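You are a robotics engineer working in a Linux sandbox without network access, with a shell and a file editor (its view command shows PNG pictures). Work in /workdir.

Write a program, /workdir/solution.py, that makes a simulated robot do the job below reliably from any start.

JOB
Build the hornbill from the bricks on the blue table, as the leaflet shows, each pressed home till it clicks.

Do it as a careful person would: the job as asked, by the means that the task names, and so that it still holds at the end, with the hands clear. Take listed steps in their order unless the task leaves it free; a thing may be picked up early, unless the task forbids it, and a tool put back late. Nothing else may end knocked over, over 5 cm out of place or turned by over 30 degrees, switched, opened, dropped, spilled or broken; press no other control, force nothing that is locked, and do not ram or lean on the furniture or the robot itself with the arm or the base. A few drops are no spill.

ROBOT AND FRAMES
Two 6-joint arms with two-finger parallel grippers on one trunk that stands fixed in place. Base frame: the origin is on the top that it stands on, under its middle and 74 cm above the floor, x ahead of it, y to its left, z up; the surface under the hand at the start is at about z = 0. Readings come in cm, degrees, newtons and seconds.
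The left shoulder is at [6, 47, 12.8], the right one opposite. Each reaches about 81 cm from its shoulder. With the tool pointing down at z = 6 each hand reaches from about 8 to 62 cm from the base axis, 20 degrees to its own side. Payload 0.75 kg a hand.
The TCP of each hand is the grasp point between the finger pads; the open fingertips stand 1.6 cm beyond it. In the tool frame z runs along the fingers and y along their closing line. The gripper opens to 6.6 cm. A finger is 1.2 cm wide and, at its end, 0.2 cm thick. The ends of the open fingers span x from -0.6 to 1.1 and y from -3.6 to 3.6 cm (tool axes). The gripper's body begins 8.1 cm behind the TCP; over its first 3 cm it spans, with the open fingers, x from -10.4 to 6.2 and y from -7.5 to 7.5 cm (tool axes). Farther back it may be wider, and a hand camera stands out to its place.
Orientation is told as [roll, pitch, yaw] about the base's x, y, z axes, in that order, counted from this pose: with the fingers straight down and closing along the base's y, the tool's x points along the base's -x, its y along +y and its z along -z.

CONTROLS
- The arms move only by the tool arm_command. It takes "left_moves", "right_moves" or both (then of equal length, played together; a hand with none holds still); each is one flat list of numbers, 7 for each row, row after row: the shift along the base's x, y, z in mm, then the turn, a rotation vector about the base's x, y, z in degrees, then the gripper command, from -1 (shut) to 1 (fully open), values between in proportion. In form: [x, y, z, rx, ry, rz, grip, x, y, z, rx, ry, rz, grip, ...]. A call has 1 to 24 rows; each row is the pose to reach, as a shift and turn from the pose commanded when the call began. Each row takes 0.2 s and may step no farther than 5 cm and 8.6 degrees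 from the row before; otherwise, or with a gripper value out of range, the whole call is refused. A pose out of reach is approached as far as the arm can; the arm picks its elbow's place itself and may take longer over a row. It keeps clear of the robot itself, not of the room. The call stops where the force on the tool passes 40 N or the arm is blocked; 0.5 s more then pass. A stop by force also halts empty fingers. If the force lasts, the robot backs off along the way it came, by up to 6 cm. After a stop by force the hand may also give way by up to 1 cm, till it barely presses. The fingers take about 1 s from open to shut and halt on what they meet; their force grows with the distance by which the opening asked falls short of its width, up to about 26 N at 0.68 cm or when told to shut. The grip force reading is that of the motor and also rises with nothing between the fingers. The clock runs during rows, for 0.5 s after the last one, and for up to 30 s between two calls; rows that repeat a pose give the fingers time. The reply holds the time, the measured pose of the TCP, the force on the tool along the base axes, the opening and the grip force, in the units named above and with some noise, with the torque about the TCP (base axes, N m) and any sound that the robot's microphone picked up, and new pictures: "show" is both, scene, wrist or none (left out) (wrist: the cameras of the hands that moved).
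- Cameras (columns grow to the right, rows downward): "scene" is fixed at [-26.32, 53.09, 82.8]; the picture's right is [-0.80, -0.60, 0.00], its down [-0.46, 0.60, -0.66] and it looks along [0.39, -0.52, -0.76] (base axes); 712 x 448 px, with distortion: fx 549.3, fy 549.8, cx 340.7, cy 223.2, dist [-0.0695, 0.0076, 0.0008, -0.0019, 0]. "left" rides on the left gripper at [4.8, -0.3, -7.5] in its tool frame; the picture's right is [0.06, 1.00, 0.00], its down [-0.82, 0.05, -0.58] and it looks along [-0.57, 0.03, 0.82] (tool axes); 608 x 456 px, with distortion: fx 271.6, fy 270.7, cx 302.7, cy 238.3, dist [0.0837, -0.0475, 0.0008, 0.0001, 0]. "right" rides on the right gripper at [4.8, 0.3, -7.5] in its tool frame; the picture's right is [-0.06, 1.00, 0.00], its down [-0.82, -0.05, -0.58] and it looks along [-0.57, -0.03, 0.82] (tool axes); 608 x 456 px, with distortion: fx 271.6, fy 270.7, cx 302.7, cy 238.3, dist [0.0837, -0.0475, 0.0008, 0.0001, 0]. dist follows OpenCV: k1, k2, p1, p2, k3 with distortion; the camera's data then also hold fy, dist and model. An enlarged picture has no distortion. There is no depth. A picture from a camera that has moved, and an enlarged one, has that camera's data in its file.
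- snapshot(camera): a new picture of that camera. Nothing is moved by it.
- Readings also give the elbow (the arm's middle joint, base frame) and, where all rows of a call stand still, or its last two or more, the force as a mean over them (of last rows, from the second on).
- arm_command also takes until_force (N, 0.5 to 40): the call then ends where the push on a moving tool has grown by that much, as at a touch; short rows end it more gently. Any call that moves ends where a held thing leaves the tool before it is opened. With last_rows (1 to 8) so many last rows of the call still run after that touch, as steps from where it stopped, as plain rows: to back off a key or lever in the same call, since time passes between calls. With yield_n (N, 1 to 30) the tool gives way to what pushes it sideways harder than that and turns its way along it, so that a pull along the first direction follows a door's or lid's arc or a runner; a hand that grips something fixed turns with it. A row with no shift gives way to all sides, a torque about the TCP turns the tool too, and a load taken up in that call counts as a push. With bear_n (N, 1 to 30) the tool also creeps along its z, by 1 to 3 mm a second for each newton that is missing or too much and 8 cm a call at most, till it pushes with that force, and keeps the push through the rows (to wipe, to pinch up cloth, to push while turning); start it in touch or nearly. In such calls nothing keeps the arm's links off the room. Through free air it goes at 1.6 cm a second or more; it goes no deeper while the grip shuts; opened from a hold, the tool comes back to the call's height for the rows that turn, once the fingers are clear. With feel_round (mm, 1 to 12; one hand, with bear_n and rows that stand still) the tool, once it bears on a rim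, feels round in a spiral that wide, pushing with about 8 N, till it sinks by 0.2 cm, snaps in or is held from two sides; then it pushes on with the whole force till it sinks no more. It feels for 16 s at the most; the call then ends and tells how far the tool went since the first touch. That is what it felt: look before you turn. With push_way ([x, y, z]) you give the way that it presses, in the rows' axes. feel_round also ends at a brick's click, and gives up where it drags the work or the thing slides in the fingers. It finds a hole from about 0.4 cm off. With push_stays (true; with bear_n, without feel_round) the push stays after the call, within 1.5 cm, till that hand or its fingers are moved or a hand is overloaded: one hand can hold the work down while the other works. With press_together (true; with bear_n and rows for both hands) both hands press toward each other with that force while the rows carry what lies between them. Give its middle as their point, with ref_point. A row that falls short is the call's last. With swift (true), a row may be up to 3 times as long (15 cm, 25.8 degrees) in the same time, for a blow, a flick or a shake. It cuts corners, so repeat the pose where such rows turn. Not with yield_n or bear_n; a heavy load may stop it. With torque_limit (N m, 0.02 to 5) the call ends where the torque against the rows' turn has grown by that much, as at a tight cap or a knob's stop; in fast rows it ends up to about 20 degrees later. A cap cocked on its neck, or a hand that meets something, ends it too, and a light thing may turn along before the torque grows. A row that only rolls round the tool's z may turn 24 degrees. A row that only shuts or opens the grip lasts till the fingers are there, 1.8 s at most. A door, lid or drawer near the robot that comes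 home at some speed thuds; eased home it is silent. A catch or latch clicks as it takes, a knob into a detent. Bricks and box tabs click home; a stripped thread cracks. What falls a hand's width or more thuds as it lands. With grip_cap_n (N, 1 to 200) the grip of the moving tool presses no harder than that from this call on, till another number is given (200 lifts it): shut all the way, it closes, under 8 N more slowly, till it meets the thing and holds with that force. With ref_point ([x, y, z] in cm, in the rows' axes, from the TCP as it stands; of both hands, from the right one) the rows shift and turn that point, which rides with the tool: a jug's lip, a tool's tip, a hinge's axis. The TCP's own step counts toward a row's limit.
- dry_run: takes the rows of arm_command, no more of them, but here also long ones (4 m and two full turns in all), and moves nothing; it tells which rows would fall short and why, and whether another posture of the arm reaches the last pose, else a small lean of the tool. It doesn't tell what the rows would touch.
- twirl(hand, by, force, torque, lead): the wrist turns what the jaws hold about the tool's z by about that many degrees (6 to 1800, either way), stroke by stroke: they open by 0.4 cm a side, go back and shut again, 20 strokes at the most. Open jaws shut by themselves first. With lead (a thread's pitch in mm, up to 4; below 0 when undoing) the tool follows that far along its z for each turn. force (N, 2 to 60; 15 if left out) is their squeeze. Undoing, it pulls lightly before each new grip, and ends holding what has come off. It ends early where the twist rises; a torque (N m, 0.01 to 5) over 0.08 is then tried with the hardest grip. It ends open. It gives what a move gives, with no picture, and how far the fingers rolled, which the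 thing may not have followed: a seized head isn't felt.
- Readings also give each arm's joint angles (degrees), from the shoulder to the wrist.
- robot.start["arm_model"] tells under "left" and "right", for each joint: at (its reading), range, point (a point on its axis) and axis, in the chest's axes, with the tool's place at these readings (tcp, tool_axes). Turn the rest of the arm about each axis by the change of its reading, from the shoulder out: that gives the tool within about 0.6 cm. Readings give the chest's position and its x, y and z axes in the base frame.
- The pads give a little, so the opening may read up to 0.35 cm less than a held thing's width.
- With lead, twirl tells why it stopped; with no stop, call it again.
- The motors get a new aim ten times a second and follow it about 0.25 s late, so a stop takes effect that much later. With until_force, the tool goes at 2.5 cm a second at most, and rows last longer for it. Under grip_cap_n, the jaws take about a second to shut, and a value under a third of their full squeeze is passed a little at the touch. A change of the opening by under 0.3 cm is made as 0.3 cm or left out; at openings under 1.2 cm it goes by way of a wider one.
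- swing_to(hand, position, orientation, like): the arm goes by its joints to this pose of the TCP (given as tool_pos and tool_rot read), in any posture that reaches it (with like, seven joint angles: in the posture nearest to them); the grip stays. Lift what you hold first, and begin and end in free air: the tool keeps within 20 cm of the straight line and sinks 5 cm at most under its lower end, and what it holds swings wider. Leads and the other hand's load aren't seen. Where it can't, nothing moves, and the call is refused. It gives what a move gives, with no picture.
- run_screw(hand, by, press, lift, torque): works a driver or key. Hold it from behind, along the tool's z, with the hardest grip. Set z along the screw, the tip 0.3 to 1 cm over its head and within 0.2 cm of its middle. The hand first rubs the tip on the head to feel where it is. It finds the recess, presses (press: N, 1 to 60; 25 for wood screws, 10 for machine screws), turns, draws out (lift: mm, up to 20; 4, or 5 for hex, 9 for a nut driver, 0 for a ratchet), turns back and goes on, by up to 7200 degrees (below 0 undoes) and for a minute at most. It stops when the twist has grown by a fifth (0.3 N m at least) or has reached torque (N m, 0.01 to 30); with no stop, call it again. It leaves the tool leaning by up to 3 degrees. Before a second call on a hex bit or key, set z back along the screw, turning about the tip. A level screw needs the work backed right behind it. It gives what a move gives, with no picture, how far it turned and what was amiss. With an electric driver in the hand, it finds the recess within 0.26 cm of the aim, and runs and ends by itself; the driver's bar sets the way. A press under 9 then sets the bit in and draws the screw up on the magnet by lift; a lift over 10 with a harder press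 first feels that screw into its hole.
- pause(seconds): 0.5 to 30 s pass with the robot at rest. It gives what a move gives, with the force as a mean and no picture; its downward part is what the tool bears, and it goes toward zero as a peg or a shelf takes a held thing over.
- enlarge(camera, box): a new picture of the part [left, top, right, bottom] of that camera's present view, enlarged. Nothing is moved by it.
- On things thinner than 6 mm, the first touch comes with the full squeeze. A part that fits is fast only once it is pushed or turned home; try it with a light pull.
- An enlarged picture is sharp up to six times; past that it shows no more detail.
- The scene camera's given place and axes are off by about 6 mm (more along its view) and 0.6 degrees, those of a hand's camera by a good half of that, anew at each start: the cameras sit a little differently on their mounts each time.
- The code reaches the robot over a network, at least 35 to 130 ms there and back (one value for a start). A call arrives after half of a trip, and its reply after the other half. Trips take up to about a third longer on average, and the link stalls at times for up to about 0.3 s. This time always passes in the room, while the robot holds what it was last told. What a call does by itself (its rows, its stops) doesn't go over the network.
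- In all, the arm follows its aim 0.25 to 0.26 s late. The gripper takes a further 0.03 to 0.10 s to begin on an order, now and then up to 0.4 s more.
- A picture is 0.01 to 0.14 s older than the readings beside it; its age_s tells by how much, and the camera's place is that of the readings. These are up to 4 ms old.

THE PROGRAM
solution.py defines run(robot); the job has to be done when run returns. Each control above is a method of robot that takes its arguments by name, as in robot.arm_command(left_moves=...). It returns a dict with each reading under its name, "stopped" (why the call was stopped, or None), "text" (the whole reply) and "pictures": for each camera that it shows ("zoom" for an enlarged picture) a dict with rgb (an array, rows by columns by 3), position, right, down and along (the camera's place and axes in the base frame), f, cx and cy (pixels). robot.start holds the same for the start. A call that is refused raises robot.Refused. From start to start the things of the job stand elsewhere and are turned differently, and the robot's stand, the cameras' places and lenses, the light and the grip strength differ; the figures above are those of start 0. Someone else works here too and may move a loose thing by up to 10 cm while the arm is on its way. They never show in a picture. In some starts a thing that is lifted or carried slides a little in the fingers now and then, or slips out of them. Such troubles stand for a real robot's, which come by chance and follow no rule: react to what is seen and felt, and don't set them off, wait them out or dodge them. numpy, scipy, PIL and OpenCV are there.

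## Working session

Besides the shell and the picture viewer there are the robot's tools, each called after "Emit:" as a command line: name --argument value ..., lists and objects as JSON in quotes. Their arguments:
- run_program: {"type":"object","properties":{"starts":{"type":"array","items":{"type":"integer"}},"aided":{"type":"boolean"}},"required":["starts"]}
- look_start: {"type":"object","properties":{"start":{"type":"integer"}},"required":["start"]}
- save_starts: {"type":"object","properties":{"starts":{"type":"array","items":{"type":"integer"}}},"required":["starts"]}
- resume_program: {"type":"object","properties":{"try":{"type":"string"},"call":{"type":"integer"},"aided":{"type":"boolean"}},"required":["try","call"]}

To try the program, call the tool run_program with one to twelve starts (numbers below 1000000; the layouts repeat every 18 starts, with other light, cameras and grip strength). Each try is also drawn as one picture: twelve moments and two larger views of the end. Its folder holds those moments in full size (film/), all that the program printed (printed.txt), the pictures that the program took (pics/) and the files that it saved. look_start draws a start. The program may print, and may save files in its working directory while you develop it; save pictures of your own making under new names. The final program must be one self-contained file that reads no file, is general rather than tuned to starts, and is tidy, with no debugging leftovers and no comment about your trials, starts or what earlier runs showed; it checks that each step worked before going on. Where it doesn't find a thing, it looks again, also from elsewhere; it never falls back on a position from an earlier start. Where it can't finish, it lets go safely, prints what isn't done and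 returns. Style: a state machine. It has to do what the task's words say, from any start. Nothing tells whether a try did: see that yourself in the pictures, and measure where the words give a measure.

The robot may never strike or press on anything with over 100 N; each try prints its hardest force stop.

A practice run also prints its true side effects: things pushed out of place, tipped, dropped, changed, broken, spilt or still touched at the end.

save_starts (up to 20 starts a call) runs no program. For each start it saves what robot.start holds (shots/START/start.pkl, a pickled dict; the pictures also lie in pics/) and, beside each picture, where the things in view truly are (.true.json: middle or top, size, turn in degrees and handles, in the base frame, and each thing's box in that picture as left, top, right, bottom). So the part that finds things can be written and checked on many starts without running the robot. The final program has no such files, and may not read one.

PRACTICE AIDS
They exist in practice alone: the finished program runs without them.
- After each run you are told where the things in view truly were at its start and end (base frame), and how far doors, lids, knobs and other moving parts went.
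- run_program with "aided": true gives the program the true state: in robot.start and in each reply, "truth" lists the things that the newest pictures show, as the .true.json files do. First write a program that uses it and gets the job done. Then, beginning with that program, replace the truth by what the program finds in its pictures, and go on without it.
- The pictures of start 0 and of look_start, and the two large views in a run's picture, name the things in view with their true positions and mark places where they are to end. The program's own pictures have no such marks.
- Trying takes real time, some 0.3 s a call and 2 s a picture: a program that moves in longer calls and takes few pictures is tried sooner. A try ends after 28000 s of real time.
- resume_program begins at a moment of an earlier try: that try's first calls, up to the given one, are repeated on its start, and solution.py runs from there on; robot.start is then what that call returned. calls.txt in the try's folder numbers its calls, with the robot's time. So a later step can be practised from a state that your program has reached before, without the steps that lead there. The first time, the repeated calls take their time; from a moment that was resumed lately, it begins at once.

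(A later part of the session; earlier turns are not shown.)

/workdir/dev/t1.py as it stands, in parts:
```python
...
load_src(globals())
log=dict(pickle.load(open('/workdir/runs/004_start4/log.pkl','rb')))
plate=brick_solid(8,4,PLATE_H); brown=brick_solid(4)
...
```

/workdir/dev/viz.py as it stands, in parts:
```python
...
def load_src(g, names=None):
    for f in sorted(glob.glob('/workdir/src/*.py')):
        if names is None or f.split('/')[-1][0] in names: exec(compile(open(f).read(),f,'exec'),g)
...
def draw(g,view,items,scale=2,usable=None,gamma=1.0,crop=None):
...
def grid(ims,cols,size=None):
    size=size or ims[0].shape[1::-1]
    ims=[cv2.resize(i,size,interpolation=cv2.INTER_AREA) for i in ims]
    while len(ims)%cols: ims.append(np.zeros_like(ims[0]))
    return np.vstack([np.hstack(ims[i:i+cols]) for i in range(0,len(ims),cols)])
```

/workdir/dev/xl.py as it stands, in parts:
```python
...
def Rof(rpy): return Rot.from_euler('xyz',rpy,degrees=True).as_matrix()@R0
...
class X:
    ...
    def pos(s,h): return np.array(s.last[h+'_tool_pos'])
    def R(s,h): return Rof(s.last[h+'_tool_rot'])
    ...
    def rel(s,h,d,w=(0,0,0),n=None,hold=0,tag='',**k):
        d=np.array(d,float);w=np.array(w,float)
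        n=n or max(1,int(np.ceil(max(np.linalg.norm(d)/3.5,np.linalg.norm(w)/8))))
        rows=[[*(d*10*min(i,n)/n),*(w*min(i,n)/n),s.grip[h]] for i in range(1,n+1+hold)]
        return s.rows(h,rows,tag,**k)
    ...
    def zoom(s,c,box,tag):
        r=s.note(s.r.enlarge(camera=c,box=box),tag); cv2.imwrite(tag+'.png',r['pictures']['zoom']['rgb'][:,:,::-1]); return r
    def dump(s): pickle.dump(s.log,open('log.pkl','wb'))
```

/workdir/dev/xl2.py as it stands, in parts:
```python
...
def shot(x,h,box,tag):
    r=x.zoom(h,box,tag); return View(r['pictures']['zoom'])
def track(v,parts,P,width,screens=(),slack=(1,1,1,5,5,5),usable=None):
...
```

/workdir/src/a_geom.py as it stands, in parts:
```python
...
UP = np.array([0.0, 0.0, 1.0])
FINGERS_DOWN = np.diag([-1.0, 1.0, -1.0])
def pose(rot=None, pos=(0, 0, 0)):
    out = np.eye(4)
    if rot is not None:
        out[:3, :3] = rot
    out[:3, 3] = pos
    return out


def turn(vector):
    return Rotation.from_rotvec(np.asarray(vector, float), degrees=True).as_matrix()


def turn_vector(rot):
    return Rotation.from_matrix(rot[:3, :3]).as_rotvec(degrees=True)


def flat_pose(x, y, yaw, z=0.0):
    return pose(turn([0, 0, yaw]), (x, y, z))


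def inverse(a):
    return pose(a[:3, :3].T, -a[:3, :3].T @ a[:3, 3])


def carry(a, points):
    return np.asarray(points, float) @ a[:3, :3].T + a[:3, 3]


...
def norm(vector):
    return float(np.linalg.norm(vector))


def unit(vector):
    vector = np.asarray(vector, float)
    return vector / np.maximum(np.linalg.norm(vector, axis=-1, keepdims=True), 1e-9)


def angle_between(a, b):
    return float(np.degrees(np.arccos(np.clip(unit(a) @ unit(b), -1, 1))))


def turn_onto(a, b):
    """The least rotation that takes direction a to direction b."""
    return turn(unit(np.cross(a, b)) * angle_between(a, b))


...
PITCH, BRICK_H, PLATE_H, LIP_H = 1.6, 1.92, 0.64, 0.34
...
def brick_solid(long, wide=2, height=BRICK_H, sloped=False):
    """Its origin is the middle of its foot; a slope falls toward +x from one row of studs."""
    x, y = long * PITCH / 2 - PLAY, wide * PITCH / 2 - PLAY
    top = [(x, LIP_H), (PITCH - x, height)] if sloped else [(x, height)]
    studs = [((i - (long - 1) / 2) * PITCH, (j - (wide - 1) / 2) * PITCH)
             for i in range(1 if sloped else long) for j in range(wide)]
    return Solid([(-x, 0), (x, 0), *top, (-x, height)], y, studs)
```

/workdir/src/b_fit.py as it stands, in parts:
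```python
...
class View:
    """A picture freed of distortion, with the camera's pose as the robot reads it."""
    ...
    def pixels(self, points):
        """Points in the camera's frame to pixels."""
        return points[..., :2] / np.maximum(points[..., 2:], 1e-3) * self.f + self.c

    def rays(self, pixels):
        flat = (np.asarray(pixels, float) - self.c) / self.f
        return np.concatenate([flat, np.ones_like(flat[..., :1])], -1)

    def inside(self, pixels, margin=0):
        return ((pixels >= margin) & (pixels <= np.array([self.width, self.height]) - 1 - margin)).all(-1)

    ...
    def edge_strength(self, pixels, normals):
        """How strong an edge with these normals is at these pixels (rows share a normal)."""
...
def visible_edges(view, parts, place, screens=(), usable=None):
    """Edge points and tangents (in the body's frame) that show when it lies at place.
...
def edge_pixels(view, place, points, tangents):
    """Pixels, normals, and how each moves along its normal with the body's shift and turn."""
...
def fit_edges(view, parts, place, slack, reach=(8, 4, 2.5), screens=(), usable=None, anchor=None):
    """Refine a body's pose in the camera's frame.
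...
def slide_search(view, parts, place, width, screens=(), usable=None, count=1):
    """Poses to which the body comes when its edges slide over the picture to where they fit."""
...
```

Emit:
run_program --starts '[4]' --aided true

```text
start 4: the program ran to its end; ended at 45 s after 48 calls; force stops 0; side effects: none; picture: runs/005_start4/film.png
truly, at the start (base frame, cm): green base plate middle [22.9, -11.5, 0.5], turned -110.0 degrees; brown two-by-four brick middle [33.6, -15.6, 1.2], turned 72.0 degrees; white two-by-two sloped brick middle [29.8, 1.0, 1.2], turned -139.0 degrees; white two-by-three brick middle [27.7, -40.0, 1.2], turned 31.0 degrees; black two-by-two sloped brick middle [19.0, 11.2, 1.2], turned 5.0 degrees; black two-by-two brick middle [22.1, 2.0, 1.2], turned 145.0 degrees; black two-by-two sloped brick middle [30.4, 12.0, 1.2], turned -51.0 degrees; black two-by-two brick middle [21.6, -33.0, 1.2], turned -25.0 degrees; yellow two-by-three sloped brick middle [5.1, -11.1, 1.2], turned 15.0 degrees; red two-by-two sloped brick middle [8.0, 26.3, 1.2], turned 12.0 degrees; leaflet middle [50.2, -4.7, 13.3], turned -90.0 degrees
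truly, at the end (base frame, cm): green base plate middle [22.9, -11.5, 0.5], turned -110.0 degrees; brown two-by-four brick middle [33.6, -15.6, 1.2], turned 72.0 degrees; white two-by-two sloped brick middle [29.8, 1.0, 1.2], turned -139.0 degrees; white two-by-three brick middle [27.7, -40.0, 1.2], turned 31.0 degrees; black two-by-two sloped brick middle [19.0, 11.2, 1.2], turned 5.0 degrees; black two-by-two brick middle [22.1, 2.0, 1.2], turned 145.0 degrees; black two-by-two sloped brick middle [30.4, 12.0, 1.2], turned -51.0 degrees; black two-by-two brick middle [21.6, -33.0, 1.2], turned -25.0 degrees; yellow two-by-three sloped brick middle [5.1, -11.1, 1.2], turned 15.0 degrees; red two-by-two sloped brick middle [8.0, 26.3, 1.2], turned 12.0 degrees; leaflet middle [50.2, -4.7, 13.3], turned -90.0 degrees
[[-0.06 -0.82 -0.57  4.77]
 [ 1.   -0.05 -0.04  0.15]
 [ 0.   -0.57  0.82 -7.43]
 [ 0.    0.    0.    1.  ]]
g1 t 6.9 [23.83, -22.07, 13.99] [0.0, -0.2, 70.6] F [2.8, 3.1, -0.2] gap 6.6 0.1 
g0.5 t 8.8 [23.81, -22.09, 13.98] [0.0, -0.1, 70.6] F [1.7, 1.8, 0.2] gap 4.99 0.0 
g0 t 10.7 [23.81, -22.07, 13.98] [0.0, -0.4, 70.6] F [2.2, 2.1, -0.2] gap 3.31 0.1 
g-0.5 t 12.6 [23.8, -22.09, 13.98] [0.0, -0.3, 70.6] F [1.3, 1.9, 0.1] gap 1.7 0.1 
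g-1 t 14.5 [23.78, -22.1, 13.97] [0.0, -0.3, 70.6] F [1.7, 1.2, -0.4] gap 0.0 26.3 
s0 t 19.0 [27.9, 3.56, 7.96] [-0.7, -0.5, -49.2] F [4.9, 10.7, 0.6] gap 6.6 0.1 
s1 t 25.1 [31.87, -1.35, 9.04] [0.3, 0.1, 129.9] F [4.6, 8.4, 1.4] gap 6.6 0.0 
s2 t 27.7 [19.08, 8.14, 9.03] [-0.3, 0.3, 95.1] F [-2.5, -11.1, -1.8] gap 6.6 0.1 
s3 t 30.4 [17.08, 9.15, 8.85] [-0.1, -0.1, 49.8] F [-0.9, 1.8, 0.2] gap 6.6 0.1 
s4 t 33.5 [22.85, -1.02, 8.98] [0.3, -0.1, 99.8] F [2.8, 8.4, 1.0] gap 6.6 0.1 
s5 t 36.5 [5.68, -13.99, 9.57] [-0.5, -0.6, 105.4] F [-0.7, 0.7, 2.6] gap 6.6 0.0 
s6 t 39.2 [7.85, -12.52, 8.94] [0.4, -0.2, 149.6] F [0.1, -4.6, -1.5] gap 6.6 0.1 
s7 t 45.1 [25.13, -38.95, 8.99] [-0.3, 0.0, -20.9] F [2.1, 3.3, 1.5] gap 6.6 0.1
```

```bash
cd /workdir/dev; python3 -c "
from viz import *
d='../runs/005_start4/'
rd=lambda n:(255*(cv2.imread(d+n+'.png')/255.)**0.7).astype(np.uint8)
cv2.imwrite('../v/a.png',grid([rd(n) for n in ['f1','fz1','f0','fz0','f-1','fz-1']],2))
cv2.imwrite('../v/b.png',grid([rd(f's{n}') for n in range(8)],4,(400,300)))"
```

```text
(no output)
```

View /workdir/v/a.png

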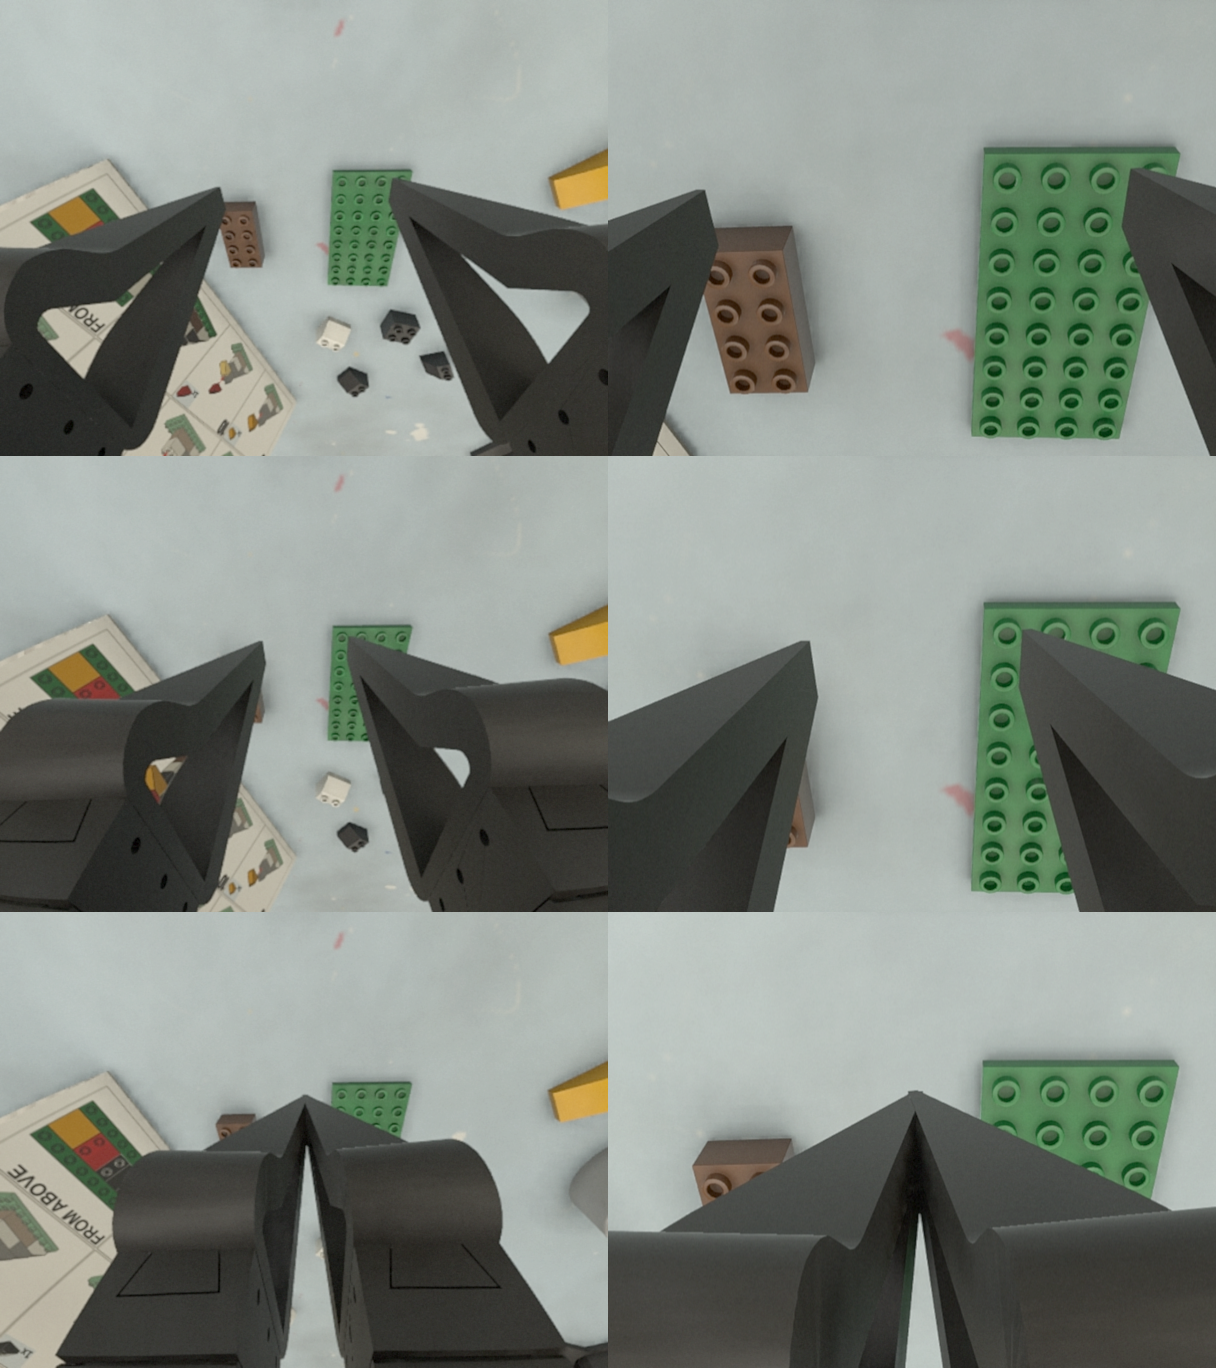

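View /workdir/v/b.png

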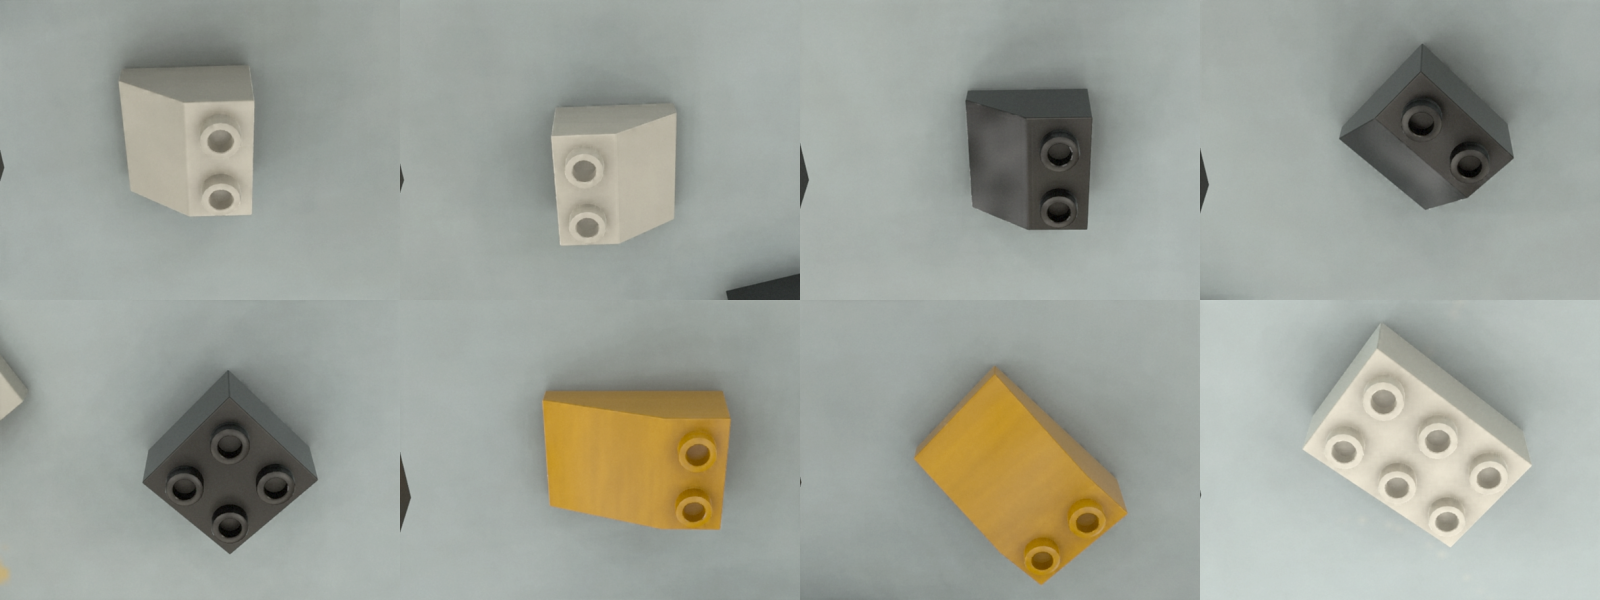

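```bash
cd /workdir/dev; cat > t2.py <<'EOF'
from viz import *
load_src(globals(),'ab')
log=dict(pickle.load(open('/workdir/runs/005_start4/log.pkl','rb')))
log.update(dict(pickle.load(open('/workdir/runs/004_start4/log.pkl','rb'))))
I4=np.eye(4)
cases=[('s0',(2,2,1),(29.8,1,-139)),('s1',(2,2,1),(29.8,1,-139)),('s2',(2,2,1),(19,11.2,5)),('s3',(2,2,1),(19,11.2,5)),('s4',(2,2,0),(22.1,2,145)),('s5',(3,2,1),(5.1,-11.1,15)),('s6',(3,2,1),(5.1,-11.1,15)),('s7',(3,2,0),(27.7,-40,31)),('fz1',(8,4,0),(22.9,-11.5,-110)),('fz1',(4,2,0),(33.6,-15.6,72)),('p6z',(8,4,0),(22.9,-11.5,-110))]
def mk(k): return brick_solid(k[0],k[1],PLATE_H if k[1]==4 else BRICK_H,bool(k[2]))
LIP_H=0.7
st=[]
for tag,k,w in cases:
    v=View(log[tag]['pictures']['zoom']); parts=[(mk(k),I4)]; res=[]
    for fl in (0,180):
        P=inverse(v.pose)@flat_pose(w[0],w[1],w[2]+fl,-0.7)
        for sc,P1 in slide_search(v,parts,P,v.f[0]*0.12,count=3):
            P2,s=fit_edges(v,parts,P1,[1,1,1,5,5,5],reach=(14,10,8,6,4,2.5,2)); res.append((s.mean(),fl,P2))
    s,fl,P=max(res,key=lambda a:a[0]); st.append([v,k,P]); print(tag,round(s,2),fl,(v.pose@P)[:3,3],angle_between((v.pose@P)[:3,2],UP))
def sharp(v,parts,P):
    p,t,k=visible_edges(v,parts,P); px,n,_=edge_pixels(v,P,p,t)
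    off=np.arange(-3,3.1,.25); S=v.edge_strength(px[:,None]+off[:,None]*n[:,None],n)
    pk=off[S.argmax(1)]; ok=S.max(1)>4
    return (np.exp(-pk**2/2/1.0**2)*ok).mean()
def total(sel):
    t=[]
    for c in st:
        if not sel(c[1]): continue
        parts=[(mk(c[1]),I4)]; P,s=fit_edges(c[0],parts,c[2],[1,1,1,5,5,5],reach=(4,2.5,2)); t.append(sharp(c[0],parts,P))
    return np.mean(t)
g=globals()
for rnd in range(2):
  for name,vals,sel in [('LIP_H',np.arange(.5,.86,.04),lambda k:k[2]),('STUD_H',np.arange(.34,.5,.02),lambda k:1),('STUD_R',np.arange(.44,.51,.01),lambda k:1),('HOLE_R',np.arange(.26,.34,.01),lambda k:1),('PLAY',np.arange(-.01,.04,.01),lambda k:1),('BRICK_H',np.arange(1.8,2.05,.03),lambda k:k[1]==2),('PLATE_H',np.arange(.52,.8,.04),lambda k:k[1]==4)]:
    sc=[]
    for x in vals: g[name]=x; sc.append(total(sel))
    g[name]=vals[np.argmax(sc)]
    if rnd: print(name,round(g[name],3),vals,np.round(np.array(sc)*100,1))
ims=[]
for v,k,P in st[:8]:
    parts=[(mk(k),I4)]; P,s=fit_edges(v,parts,P,[1,1,1,5,5,5],reach=(4,2.5,2)); print(round(s.mean(),2),turn_vector(turn_onto((v.pose@P)[:3,2],UP)),(v.pose@P)[:3,3])
    u=v.pixels(carry(P,[0,0,1])).astype(int); u=np.clip(u,190,[418,264])
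    ims.append(draw(g,v,[(parts,P)],scale=1,gamma=.7,crop=(u[0]-190,u[1]-190,u[0]+190,u[1]+190)))
cv2.imwrite('../v/a.png',grid(ims,4))
EOF
python3 t2.py
```

```text
s0 0.91 0 [29.49  0.79 -0.97] 2.773707993152631
s1 0.89 0 [28.91  1.46 -0.67] 2.5192658804823203
s2 0.92 0 [18.27 11.66 -0.84] 2.251867439055034
s3 0.94 0 [18.56 11.59 -0.89] 2.848560004783422
s4 0.94 0 [21.29  2.49 -0.74] 2.764144657496337
s5 0.89 0 [  4.13 -10.8   -0.85] 1.972644717916493
s6 0.89 0 [  3.97 -10.96  -0.73] 1.7279836624111673
s7 0.89 0 [ 27.79 -39.55  -1.  ] 2.604932631797828
fz1 0.78 0 [ 22.4  -10.65  -0.51] 2.8341282001560124
fz1 0.82 180 [ 33.05 -15.06  -1.1 ] 2.5728270392699284
p6z 0.9 180 [ 22.37 -11.11  -0.74] 2.4234404772762694
LIP_H 0.66 [0.5  0.54 0.58 0.62 0.66 0.7  0.74 0.78 0.82] [72.6 75.6 78.6 81.2 82.1 81.1 77.7 74.6 72.1]
STUD_H 0.42 [0.34 0.36 0.38 0.4  0.42 0.44 0.46 0.48] [69.4 72.7 76.  78.1 79.  78.5 76.8 74.2]
STUD_R 0.46 [0.44 0.45 0.46 0.47 0.48 0.49 0.5  0.51] [73.2 76.9 79.  78.  74.  69.8 65.7 62.4]
HOLE_R 0.3 [0.26 0.27 0.28 0.29 0.3  0.31 0.32 0.33 0.34] [72.8 74.7 77.2 78.9 79.  76.6 73.1 70.3 68.4]
PLAY 0.02 [-0.01  0.    0.01  0.02  0.03] [72.4 75.9 78.2 79.  78.1]
BRICK_H 1.89 [1.8  1.83 1.86 1.89 1.92 1.95 1.98 2.01 2.04] [77.7 79.3 80.5 80.9 80.6 79.7 78.1 76.6 74.7]
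PLATE_H 0.56 [0.52 0.56 0.6  0.64 0.68 0.72 0.76 0.8 ] [70.3 70.3 70.2 69.9 69.7 69.5 69.2 68.8]
0.92 [-1.59 -2.37  0.  ] [29.46  0.84 -0.84]
0.89 [-1.32 -2.11  0.  ] [28.96  1.41 -0.54]
0.91 [-1.07 -2.4   0.  ] [18.28 11.59 -0.69]
0.94 [-1.05 -2.57  0.  ] [18.52 11.54 -0.74]
0.96 [-1.39 -2.43  0.  ] [21.3   2.43 -0.62]
0.89 [-0.21 -2.21  0.  ] [  4.15 -10.86  -0.71]
0.9 [-0.59 -1.79  0.  ] [  4.01 -10.98  -0.62]
0.91 [-2.55 -0.74  0.  ] [ 27.75 -39.54  -0.89]
```

View /workdir/v/a.png

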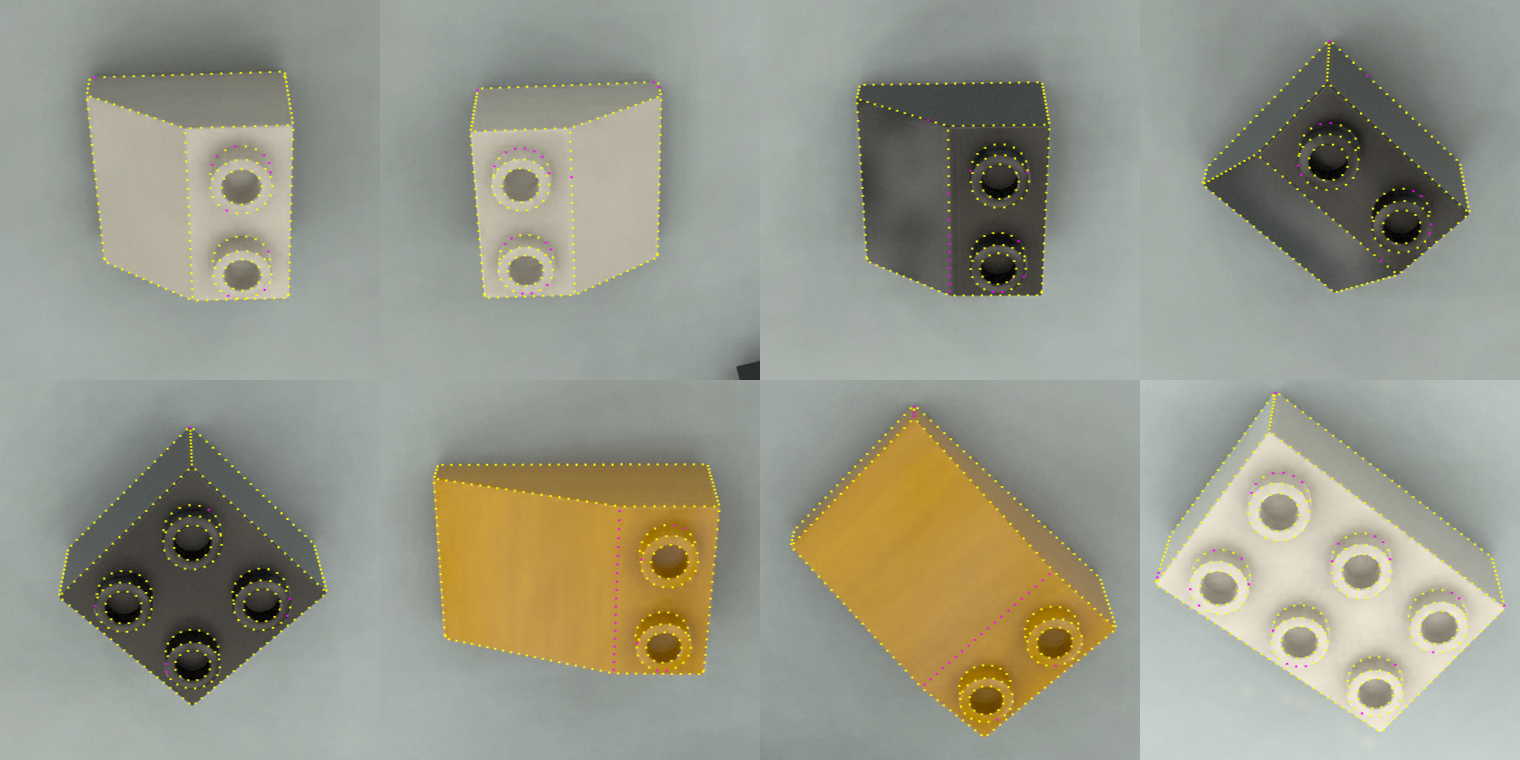

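```bash
cd /workdir; sed -i 's/^PITCH, BRICK_H, PLATE_H, LIP_H = .*/PITCH, BRICK_H, PLATE_H, LIP_H = 1.6, 1.92, 0.64, 0.66/; s/^STUD_R, HOLE_R, STUD_H, PLAY = .*/STUD_R, HOLE_R, STUD_H, PLAY = 0.462, 0.296, 0.42, 0.02/' src/a_geom.py; cd dev; cat > t3.py <<'EOF'
from viz import *
from scipy.optimize import least_squares
load_src(globals(),'ab'); exec(open('xl.py').read())
L=pickle.load(open('/workdir/runs/005_start4/log.pkl','rb')); log=dict(L)
s=pickle.load(open('/workdir/shots/4/start.pkl','rb'))
M=inverse(pose(Rof(s['right_tool_rot']),s['right_tool_pos']))@View(s['pictures']['right']).pose
np.set_printoptions(precision=3)
views=[(View(log[t]['pictures'][k]),g) for t,k,g in [('f1','right',6.6),('f0.5','right',4.99),('f0','right',3.31),('fz1','zoom',6.6),('fz0','zoom',3.31)]]
def proj(v,p,side,gap,dy):
    q=np.array(p,float)*[1,side,1]+[0,side*gap/2+dy,0]
    return v.pixels(carry(inverse(M),q))
def tri(obs):
    f=lambda z:np.concatenate([proj(views[i][0],z[:3],sd,views[i][1],z[3])-u for i,sd,u in obs])
    r=least_squares(f,[0,0,1,0]); print(r.x,np.abs(r.fun).max()); return r.x
A=tri([(3,-1,(97,190)),(3,1,(523,168)),(4,-1,(201,185)),(4,1,(415,173))])
B=tri([(3,-1,(110,243)),(3,1,(514,225)),(4,-1,(210,240)),(4,1,(413,230))])
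dy=A[3]
# lines: refine by edge offsets
def refine(P,Q,free,rng,iters=(8,6,4,3,2,2)):
    z=np.r_[P,Q].astype(float)
    for w in iters:
        obs=[]
        for v,g in views:
            for sd in(-1,1):
                t=np.linspace(*rng,25)[:,None]; px=proj(v,z[:3]+t*(z[3:]-z[:3]),sd,g,dy)
                d=unit(px[-1]-px[0]); n=np.tile([-d[1],d[0]],(25,1)); off=np.arange(-w*v.f[0]/271,w*v.f[0]/271,.2)
                S=v.edge_strength(px[:,None]+off[:,None]*n[:,None],n); ok=v.inside(px,5)&(S.max(1)>8)
                obs.append((v,g,sd,(px+off[S.argmax(1)][:,None]*n)[ok]))
        def f(y):
            zz=z.copy(); zz[free]=y; out=[]
            for v,g,sd,u in obs:
                a,b=proj(v,zz[:3],sd,g,dy),proj(v,zz[3:],sd,g,dy); d=unit(b-a); out.append((u-a)@[-d[1],d[0]])
            return np.concatenate(out)
        r=least_squares(f,z[free],loss='cauchy',f_scale=.7); z[free]=r.x
    print(z,np.median(np.abs(r.fun)),len(r.fun)); return z
tip=refine(A[:3],B[:3],[1,4],(.15,.85),(2,2))
inner=refine(B[:3],[-1.5,0,-5.0],[0,1,3,4],(.05,.95),(14,12,10,8,6,4,3,2,2))
outer=refine(A[:3]+[0,.2,0],[1.0,2.3,-2.0],[0,1,3,4],(.05,.7),(14,12,10,8,6,4,3,2,2))
ims=[]
for v,g in [views[0],views[2],views[3],views[4]]:
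    im=(255*(v.rgb[:,:,::-1]/255.)**.7).astype(np.uint8).copy()
    for z in(tip,inner,outer):
        for sd in(-1,1):
            for t in np.linspace(0,1,15): cv2.circle(im,tuple(np.rint(proj(v,z[:3]+t*(z[3:]-z[:3]),sd,g,dy)).astype(int)),1,(0,255,255),-1)
    ims.append(im)
cv2.imwrite('../v/a.png',grid(ims,2))
v=views[2][0]
for u in [(100,243),(520,226)]:
    r=M[:3,:3]@v.rays(np.array(u)); print(M[:3,3]+r*(5/r[2]))
EOF
python3 t3.py
```

```text
[ 0.47   0.007  2.428 -0.008] 1.154959883766594
[-0.513  0.008  2.451 -0.015] 2.3686766122959853
[ 0.47   0.001  2.428 -0.513 -0.007  2.451] 0.8069589578870991 243
[-0.286 -0.093  2.451 -2.353  0.417 -5.   ] 1.5563894509131329 176
[ 0.626 -0.235  2.428  1.434  2.011 -2.   ] 0.5505597940176884 198
[ 1.414 -4.678 -2.43 ]
[ 1.306  4.685 -2.43 ]
```

View /workdir/v/a.png

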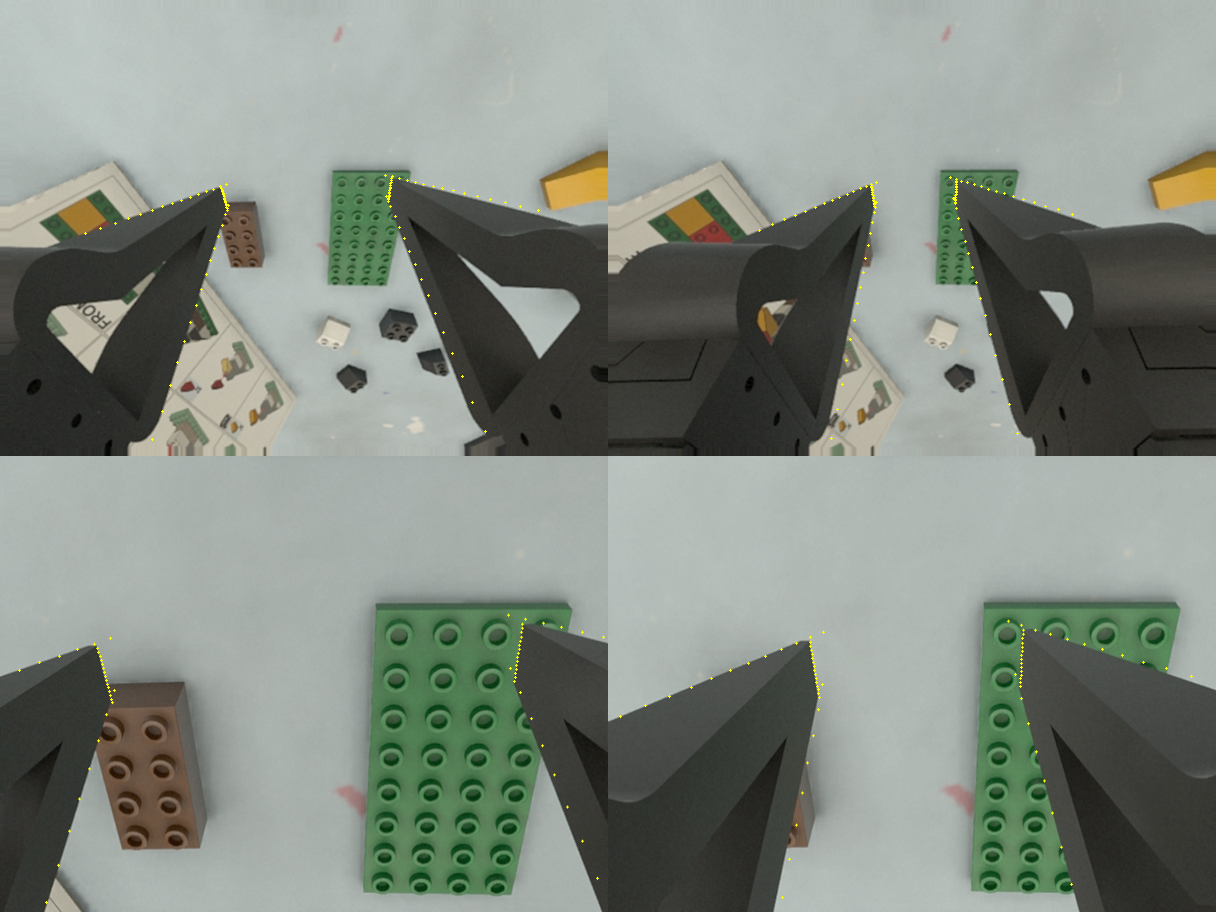

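```bash
cd /workdir/dev; cat > t3.py <<'EOF'
from viz import *
from scipy.optimize import least_squares
load_src(globals(),'ab'); exec(open('xl.py').read())
log=dict(pickle.load(open('/workdir/runs/005_start4/log.pkl','rb')))
s=pickle.load(open('/workdir/shots/4/start.pkl','rb'))
M0=inverse(pose(Rof(s['right_tool_rot']),s['right_tool_pos']))@View(s['pictures']['right']).pose
np.set_printoptions(precision=3)
views=[(View(log[t]['pictures'][k]),g) for t,k,g in [('f1','right',6.6),('f0.5','right',4.99),('f0','right',3.31),('fz1','zoom',6.6),('fz0','zoom',3.31),('f-0.5','right',1.7)]]
def proj(v,p,side,gap,M):
    q=np.array(p,float)*[1,side,1]+[0,side*gap/2,0]
    return v.pixels(carry(inverse(M),q))
import contextlib
obs=[]
for v,g in views:
    dark=(cv2.GaussianBlur(v.rgb,(0,0),.7).max(2)<62)
    for sd in(-1,1):
        a=proj(v,[.47,0,2.43],sd,g,M0); b=proj(v,[-.51,0,2.45],sd,g,M0); k=v.f[0]/271.6
        mid=proj(v,[0,0,2.4],0,0,M0)[0]
        def row(r):
            c=int(mid)
            while 0<c<v.width-1 and not dark[r,c]: c+=sd
            return (c-sd*.5,r)
        def col(c):
            r=int(a[1]-15*k)
            while r<v.height-1 and not dark[r,c]: r+=1
            return (c,r-.5)
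        obs.append((0,v,g,sd,np.array([row(r) for r in range(int(a[1]+3*k),int(b[1]-3*k))])))
        obs.append((1,v,g,sd,np.array([row(r) for r in range(int(b[1]+4*k),420,3)])))
        obs.append((2,v,g,sd,np.array([col(int(a[0]+sd*c*k)) for c in range(6,70,2) if 0<a[0]+sd*c*k<607])))
def lines(y): return [([y[0],0,y[1]],[y[2],0,y[1]]),([y[2],0,y[1]],[y[3],y[4],-3]),([y[0],y[5],y[1]],[y[6],y[7],-2])]
def f(y):
    M=pose(turn([y[9],0,y[10]]),[0,y[8],0])@M0; L=lines(y); out=[]
    for k,v,g,sd,u in obs:
        a,b=proj(v,L[k][0],sd,g,M),proj(v,L[k][1],sd,g,M); d=unit(b-a); out.append((u-a)@[-d[1],d[0]])
    return np.concatenate(out)
y=[.47,2.44,-.51,-1.8,.3,.1,1.4,2,0,0,0]
for fs in(5,2,.7): r=least_squares(f,y,loss='cauchy',f_scale=fs); y=r.x
print(y,np.median(np.abs(r.fun)))
M=pose(turn([y[9],0,y[10]]),[0,y[8],0])@M0
ims=[]
for v,g in [views[0],views[2],views[3],views[4]]:
    im=(255*(v.rgb[:,:,::-1]/255.)**.7).astype(np.uint8).copy()
    for a,b in np.array(lines(y)):
        for sd in(-1,1):
            for t in np.linspace(0,1,15): cv2.circle(im,tuple(np.rint(proj(v,a+t*(b-a),sd,g,M)).astype(int)),1,(0,255,255),-1)
    ims.append(im)
cv2.imwrite('../v/a.png',grid(ims,2))
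# all starts
class Lines:
    def __init__(s,L,gap):
        P=[];T=[]
        for sd in(-1,1):
            for (a,b),n in zip(np.array(L),(14,30,30)):
                a=a*[1,sd,1]+[0,sd*gap/2,0]; b=b*[1,sd,1]+[0,sd*gap/2,0]
                P.append(a+np.linspace(.08,.9,n)[:,None]*(b-a)); T.append(np.tile(unit(b-a),(n,1)))
        s.points=np.concatenate(P); s.tangents=np.concatenate(T); s.kinds=np.zeros(len(s.points),int)
    def hides(s,p,e,g): return np.zeros(len(p),bool)
out=[]
for i in range(18):
    s=pickle.load(open(f'/workdir/shots/{i}/start.pkl','rb'))
    for h in('left','right'):
        v=View(s['pictures'][h]); Mi=inverse(pose(Rof(s[h+'_tool_rot']),s[h+'_tool_pos']))@v.pose
        parts=[(Lines(lines(y),6.6),np.eye(4))]; res=[]
        for dz in(0,-.4,-.8,-1.2,-1.6):
            for sc,P in slide_search(v,parts,inverse(Mi)@pose(pos=(0,0,dz)),25,count=2):
                res.append(fit_edges(v,parts,P,[.5,.5,.7,.4,.4,.4],reach=(8,5,3,2)))
        P,sup=max(res,key=lambda a:a[1].mean()); D=Mi@P
        out.append(np.r_[carry(D,[0,0,y[1]]),turn_vector(D),sup.mean()])
out=np.array(out); print(out[:12]); print(out.mean(0),out.std(0))
EOF
python3 t3.py
```

```text
[ 0.523  2.418 -0.54  -2.497  0.569  0.021  1.139  2.638  0.051  0.52  -0.176] 0.6340819351268222
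[[ 0.646  0.073  1.078  0.192 -0.204 -0.01   0.988]
 [ 0.033  0.154  1.893 -0.273 -0.076  0.035  0.961]
 [ 0.455 -0.147  2.165  0.265 -0.321 -0.08   0.998]
 [ 0.475  0.055  1.236 -0.077 -0.358 -0.109  0.998]
 [ 0.709 -0.041  1.686  0.288 -0.223 -0.337  0.997]
 [ 0.336 -0.259  1.37  -0.201 -0.099 -0.137  0.994]
 [ 0.078  0.095  1.913  0.047 -0.196  0.064  1.   ]
 [ 0.225  0.184  2.04  -0.134 -0.541 -0.097  0.953]
 [ 0.569 -0.321  1.793  0.004 -0.301  0.277  0.978]
 [ 0.025 -0.046  2.42  -0.267 -0.113  0.365  0.936]
 [-0.052  0.207  2.072  0.014 -0.131  0.223  0.999]
 [ 0.359 -0.343  1.095  0.081 -0.425 -0.034  0.997]]
[ 0.348 -0.004  1.602  0.04  -0.24  -0.027  0.98 ] [0.292 0.197 0.408 0.198 0.137 0.199 0.026]
```

```bash
cd /workdir; cat > dev/xl3.py <<'EOF'
I4=np.eye(4)
TIPS=pose(pos=(0.3,0,1.6))
FL=np.array([[(.53,0,0),(-.53,0,0)],[(-.53,0,0),(-2.49,.57,-5.42)],[(.53,.02,0),(1.15,2.64,-4.42)]])
class Lines:
    def __init__(s,gap):
        P=[];T=[]
        for sd in(-1,1):
            for (a,b),n in zip(FL,(14,30,30)):
                a=a*[1,sd,1]+[0,sd*gap/2,0]; b=b*[1,sd,1]+[0,sd*gap/2,0]
                P.append(a+np.linspace(.08,.9,n)[:,None]*(b-a)); T.append(np.tile(unit(b-a),(n,1)))
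        s.points=np.concatenate(P); s.tangents=np.concatenate(T); s.kinds=np.zeros(len(s.points),int)
    def hides(s,p,e,g): return np.zeros(len(p),bool)
def finger_mask(v,CG,gap,m=0.08):
    k=np.zeros((v.height,v.width),np.uint8)
    for sd in(-1,1):
        pts=np.array([(-.53,-m,0),(.53+m,-m,0),(1.15+m,2.64,-4.42),(1.4,2.0,-4.85),(1.4,12,-4.85),(-4,12,-7.5),(-3.3,.7-m,-7.5)])
        pts=np.array([(-.53,-m,0),(.53+m,-m,0),(.98+m,1.9,-3.2),(1.0,14,-3.3),(-4,14,-7.5),(-3.3,.7-m,-7.5)])
        q=pts*[1,sd,1]+[0,sd*gap/2,0]
        cv2.fillPoly(k,[np.rint(v.pixels(carry(CG,q))).astype(np.int32)],1)
    return (k==0)&v.valid
def track(v,parts,P,width,screens=(),slack=(1,1,1,5,5,5),usable=None):
    res=[fit_edges(v,parts,P,slack,reach=(12,8,6,4,2.5,2),screens=screens,usable=usable)]
    for sc,P1 in slide_search(v,parts,P,width,screens,usable,count=3):
        res.append(fit_edges(v,parts,P1,slack,reach=(12,8,6,4,2.5,2),screens=screens,usable=usable))
    P2,s=max(res,key=lambda a:a[1].mean()); return P2,s.mean()
class H:
    def __init__(s,x,h):
        s.x=x; s.h=h; s.n=0
        v=View(x.zoom(h,[152,100,456,328],f'cal_{h}')['pictures']['zoom']); T=pose(x.R(h),x.pos(h))
        P0=inverse(v.pose)@T@TIPS; res=[]; parts=[(Lines(x.last[h+'_finger_gap']),I4)]
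        for dz in(0,-.5,.5,1,-1):
            for sc,P in slide_search(v,parts,P0@pose(pos=(0,0,dz)),50,count=2): res.append(fit_edges(v,parts,P,[.5,.5,.7,.2,.2,.2],reach=(12,8,5,3,2)))
        s.CG,sup=max(res,key=lambda a:a[1].mean()); print('cal',(inverse(P0)@s.CG)[:3,3],sup.mean())
    def G(s): return pose(s.x.R(s.h),s.x.pos(s.h))@TIPS
    def look(s,box=(152,20,456,248),tag='v'):
        s.n+=1; v=View(s.x.zoom(s.h,list(box),f'{tag}{s.n}')['pictures']['zoom'])
        v.pose=s.G()@inverse(s.CG); v.free=finger_mask(v,s.CG,s.x.last[s.h+'_finger_gap']); v.tag=f'{tag}{s.n}'; return v
    def go(s,G,it=1,tol=0.03,**k):
        T=G@inverse(TIPS); x=s.x;h=s.h
        for i in range(it):
            d=T[:3,3]-x.pos(h); w=turn_vector(T[:3,:3]@x.R(h).T)
            if i and norm(d)<tol and norm(w)<0.3: break
            r=x.rel(h,d,w,**k)
        return r
    def aim(s,P,want,body=I4):
        """read pose of the grip that brings body (in grip frame) to want (in the frame of the level object seen at P)"""
        G=s.G(); rel=inverse(P)@s.CG   # object<-grip
        O=G@inverse(rel); L=turn_onto(O[:3,2],UP); Ro=L@O[:3,:3]
        D=want@inverse(body)
        d=Ro@(D[:3,3]-rel[:3,3]); W=Ro@D[:3,:3]@rel[:3,:3].T@Ro.T
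        return pose(W@G[:3,:3],G[:3,3]+d)
def err(A):
    return np.r_[A[:3,3]*10,turn_vector(A)]
def near_sym(P,yaw_ref):
    return P
def pick(hd,sol,w,gx=0.0,gz=0.6,flip=False):
    x=hd.x;h=hd.h; parts=[(sol,I4)]
    W=flat_pose(*w); F=turn([0,0,180 if flip else 0])@FINGERS_DOWN
    x.grip[h]=1
    hd.go(W@pose(F,(gx,0,9)),1); hd.go(W@pose(F,(gx,0,4.5)),2)
    for z in(3.2,2.7,gz):
        v=hd.look(); P,s=track(v,parts,inverse(v.pose)@W,70,usable=v.free); W=v.pose@P
        print('pick',round(s,2),err(inverse(pose(F))@inverse(P)@hd.CG))
        hd.go(hd.aim(P,pose(F,(gx,0,z))),3)
    v=hd.look(); P,s=track(v,parts,inverse(v.pose)@W,30,usable=v.free); print('down',round(s,2),err(inverse(pose(F))@inverse(P)@hd.CG))
    x.grip[h]=-1; x.rel(h,[0,0,0],hold=6); x.st(h,'closed')
    x.rel(h,[0,0,6]); x.st(h,'lifted')
    v=hd.look(tag='held'); P,s=track(v,parts,hd.CG@inverse(pose(F,(gx,0,gz))),30,usable=v.free); print('held',round(s,2),err(inverse(pose(F))@inverse(P)@hd.CG))
    return P
EOF
cat > dev/e3.py <<'EOF'
def run(robot):
    x=X(robot); h='right'; x.rel('left',[-5,25,0]); hd=H(x,h)
    plate=brick_solid(8,4,PLATE_H); brown=brick_solid(4)
    B=pick(hd,brown,(33.6,-15.6,72),gz=0.65)
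    W=flat_pose(22.9,-11.5,70); seat=pose(pos=(0,0,PLATE_H))
    body=inverse(hd.CG)@B
    hd.go(W@seat@pose(pos=(0,0,4))@inverse(body),2)
    def see():
        nonlocal B,W
        v=hd.look(tag='hov'); B,sb=track(v,[(brown,I4)],B,10,usable=v.free)
        P,sp=track(v,[(plate,I4)],inverse(v.pose)@W,50,screens=[(brown,B)],usable=v.free); W=v.pose@P
        print(v.tag,round(sb,2),round(sp,2),'err',err(inverse(P@seat)@B),'inhand',err(inverse(body)@inverse(hd.CG)@B),'plate',W[:3,3])
        return P
    for z in(2,1,.8,.8):
        P=see(); hd.go(hd.aim(P,seat@pose(pos=(0,0,z)),inverse(hd.CG)@B),5)
    P=see(); x.st(h)
    for i in range(14):
        r=x.rel(h,[0,0,-.2],hold=1); x.st(h,f'd{i}'); print([l for l in r['text'].split('\n') if not l.startswith(('left','right','chest','time'))])
        if i%2: see()
    x.dump()
EOF
cat src/a_geom.py src/b_fit.py dev/xl.py dev/xl3.py dev/e3.py > solution.py
```

```text
(no output)
```

Emit:
run_program --starts '[4]'

```text
start 4: the program ran to its end; ended at 50 s after 67 calls; force stops 2, the hardest at 53 N; side effects: none; picture: runs/006_start4/film.png
truly, at the start (base frame, cm): green base plate middle [22.9, -11.5, 0.5], turned -110.0 degrees; brown two-by-four brick middle [33.6, -15.6, 1.2], turned 72.0 degrees; white two-by-two sloped brick middle [29.8, 1.0, 1.2], turned -139.0 degrees; white two-by-three brick middle [27.7, -40.0, 1.2], turned 31.0 degrees; black two-by-two sloped brick middle [19.0, 11.2, 1.2], turned 5.0 degrees; black two-by-two brick middle [22.1, 2.0, 1.2], turned 145.0 degrees; black two-by-two sloped brick middle [30.4, 12.0, 1.2], turned -51.0 degrees; black two-by-two brick middle [21.6, -33.0, 1.2], turned -25.0 degrees; yellow two-by-three sloped brick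 middle [5.1, -11.1, 1.2], turned 15.0 degrees; red two-by-two sloped brick middle [8.0, 26.3, 1.2], turned 12.0 degrees; leaflet middle [50.2, -4.7, 13.3], turned -90.0 degrees
truly, at the end (base frame, cm): green base plate middle [22.9, -11.5, 0.5], turned -110.0 degrees; brown two-by-four brick middle [30.5, -24.2, 1.2], turned 75.0 degrees; white two-by-two sloped brick middle [29.8, 1.0, 1.2], turned -139.0 degrees; white two-by-three brick middle [27.7, -40.0, 1.2], turned 31.0 degrees; black two-by-two sloped brick middle [19.0, 11.2, 1.2], turned 5.0 degrees; black two-by-two brick middle [22.1, 2.0, 1.2], turned 145.0 degrees; black two-by-two sloped brick middle [30.4, 12.0, 1.2], turned -51.0 degrees; black two-by-two brick middle [21.6, -33.0, 1.2], turned -25.0 degrees; yellow two-by-three sloped brick middle [5.1, -11.1, 1.2], turned 15.0 degrees; red two-by-two sloped brick middle [8.0, 26.3, 1.2], turned 12.0 degrees; leaflet middle [50.2, -4.7, 13.3], turned -90.0 degrees
the hardest at 53 N']
hov11 0.33 0.91 err [ 5.4   3.85  0.83  3.42 -2.43  0.07] inhand [  6.44  10.35 -26.64  14.5    8.77  -8.63] plate [ 22.46 -11.53   0.03]
d2 t 37.9 [21.88, -12.42, 5.36] [-10.4, -10.3, 77.8] F [0.9, 1.3, 2.8] gap 0.0 25.5 
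['stops so far: 2, the hardest at 53 N']
d3 t 38.9 [21.9, -12.39, 5.32] [-10.4, -10.5, 77.8] F [-0.3, 1.0, 2.2] gap 0.0 26.3 
['stops so far: 2, the hardest at 53 N']
hov12 0.35 0.91 err [ 6.73  3.56 -0.64  3.72 -3.35 -1.05] inhand [  5.67  10.19 -27.6   14.59   8.47  -9.9 ] plate [ 22.46 -11.55   0.02]
d4 t 40.1 [21.92, -12.36, 5.06] [-10.4, -10.4, 77.8] F [0.3, 1.1, 2.7] gap 0.0 26.2 
['stops so far: 2, the hardest at 53 N']
d5 t 41.1 [21.94, -12.37, 4.93] [-10.4, -10.5, 77.8] F [-0.3, 1.2, 2.2] gap 0.0 25.7 
['stops so far: 2, the hardest at 53 N']
hov13 0.33 0.9 err [ 6.68  3.95 -0.7   4.42 -3.56 -0.23] inhand [  6.2    9.94 -23.71  15.32   8.17  -9.21] plate [ 22.49 -11.56   0.03]
d6 t 42.3 [21.97, -12.35, 4.78] [-10.4, -10.5, 77.7] F [0.5, 0.8, 2.2] gap 0.0 25.8 
['stops so far: 2, the hardest at 53 N']
d7 t 43.3 [21.95, -12.42, 4.54] [-10.4, -10.5, 77.7] F [-0.4, 1.2, 2.1] gap 0.0 25.9 
['stops so far: 2, the hardest at 53 N']
hov14 0.33 0.9 err [ 5.88  4.53 -4.04  5.68  0.31  0.58] inhand [  6.04  10.59 -22.92  16.95  11.83  -8.12] plate [ 22.51 -11.57   0.03]
d8 t 44.5 [21.95, -12.4, 4.4] [-10.4, -10.5, 77.8] F [0.0, 1.1, 2.1] gap 0.0 25.7 
['stops so far: 2, the hardest at 53 N']
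d9 t 45.5 [21.93, -12.44, 4.17] [-10.5, -10.5, 77.7] F [0.6, 0.9, 2.4] gap 0.0 25.3 
['stops so far: 2, the hardest at 53 N']
hov15 0.32 0.89 err [ 5.62  3.77 -3.7   4.56 -0.42 -0.94] inhand [  6.59   9.12 -19.25  15.69  11.3   -9.61] plate [ 22.51 -11.58   0.02]
d10 t 46.7 [21.94, -12.47, 3.93] [-10.5, -10.5, 77.6] F [1.1, 1.2, 1.8] gap 0.0 26.5 
['stops so far: 2, the hardest at 53 N']
d11 t 47.7 [21.98, -12.42, 3.74] [-10.5, -10.5, 77.7] F [0.2, 1.2, 2.1] gap 0.0 26.0 
['stops so far: 2, the hardest at 53 N']
hov16 0.3 0.9 err [ 6.14  3.81 -4.01  4.33 -1.4  -0.16] inhand [  7.62   8.29 -15.45  15.39  10.28  -8.88] plate [ 22.56 -11.59   0.02]
d12 t 48.9 [21.97, -12.42, 3.53] [-10.5, -10.5, 77.6] F [1.0, 1.4, 3.1] gap 0.0 25.9 
['stops so far: 2, the hardest at 53 N']
d13 t 49.9 [21.95, -12.45, 3.31] [-10.5, -10.5, 77.6] F [1.1, 1.6, 2.8] gap 0.0 26.1 
['stops so far: 2, the hardest at 53 N']
hov17 0.36 0.89 err [ 6.48  4.36 -7.79  3.04  2.47  0.69] inhand [  8.38   8.61 -15.13  14.5   14.14  -7.52] plate [ 22.56 -11.61   0.01]
```

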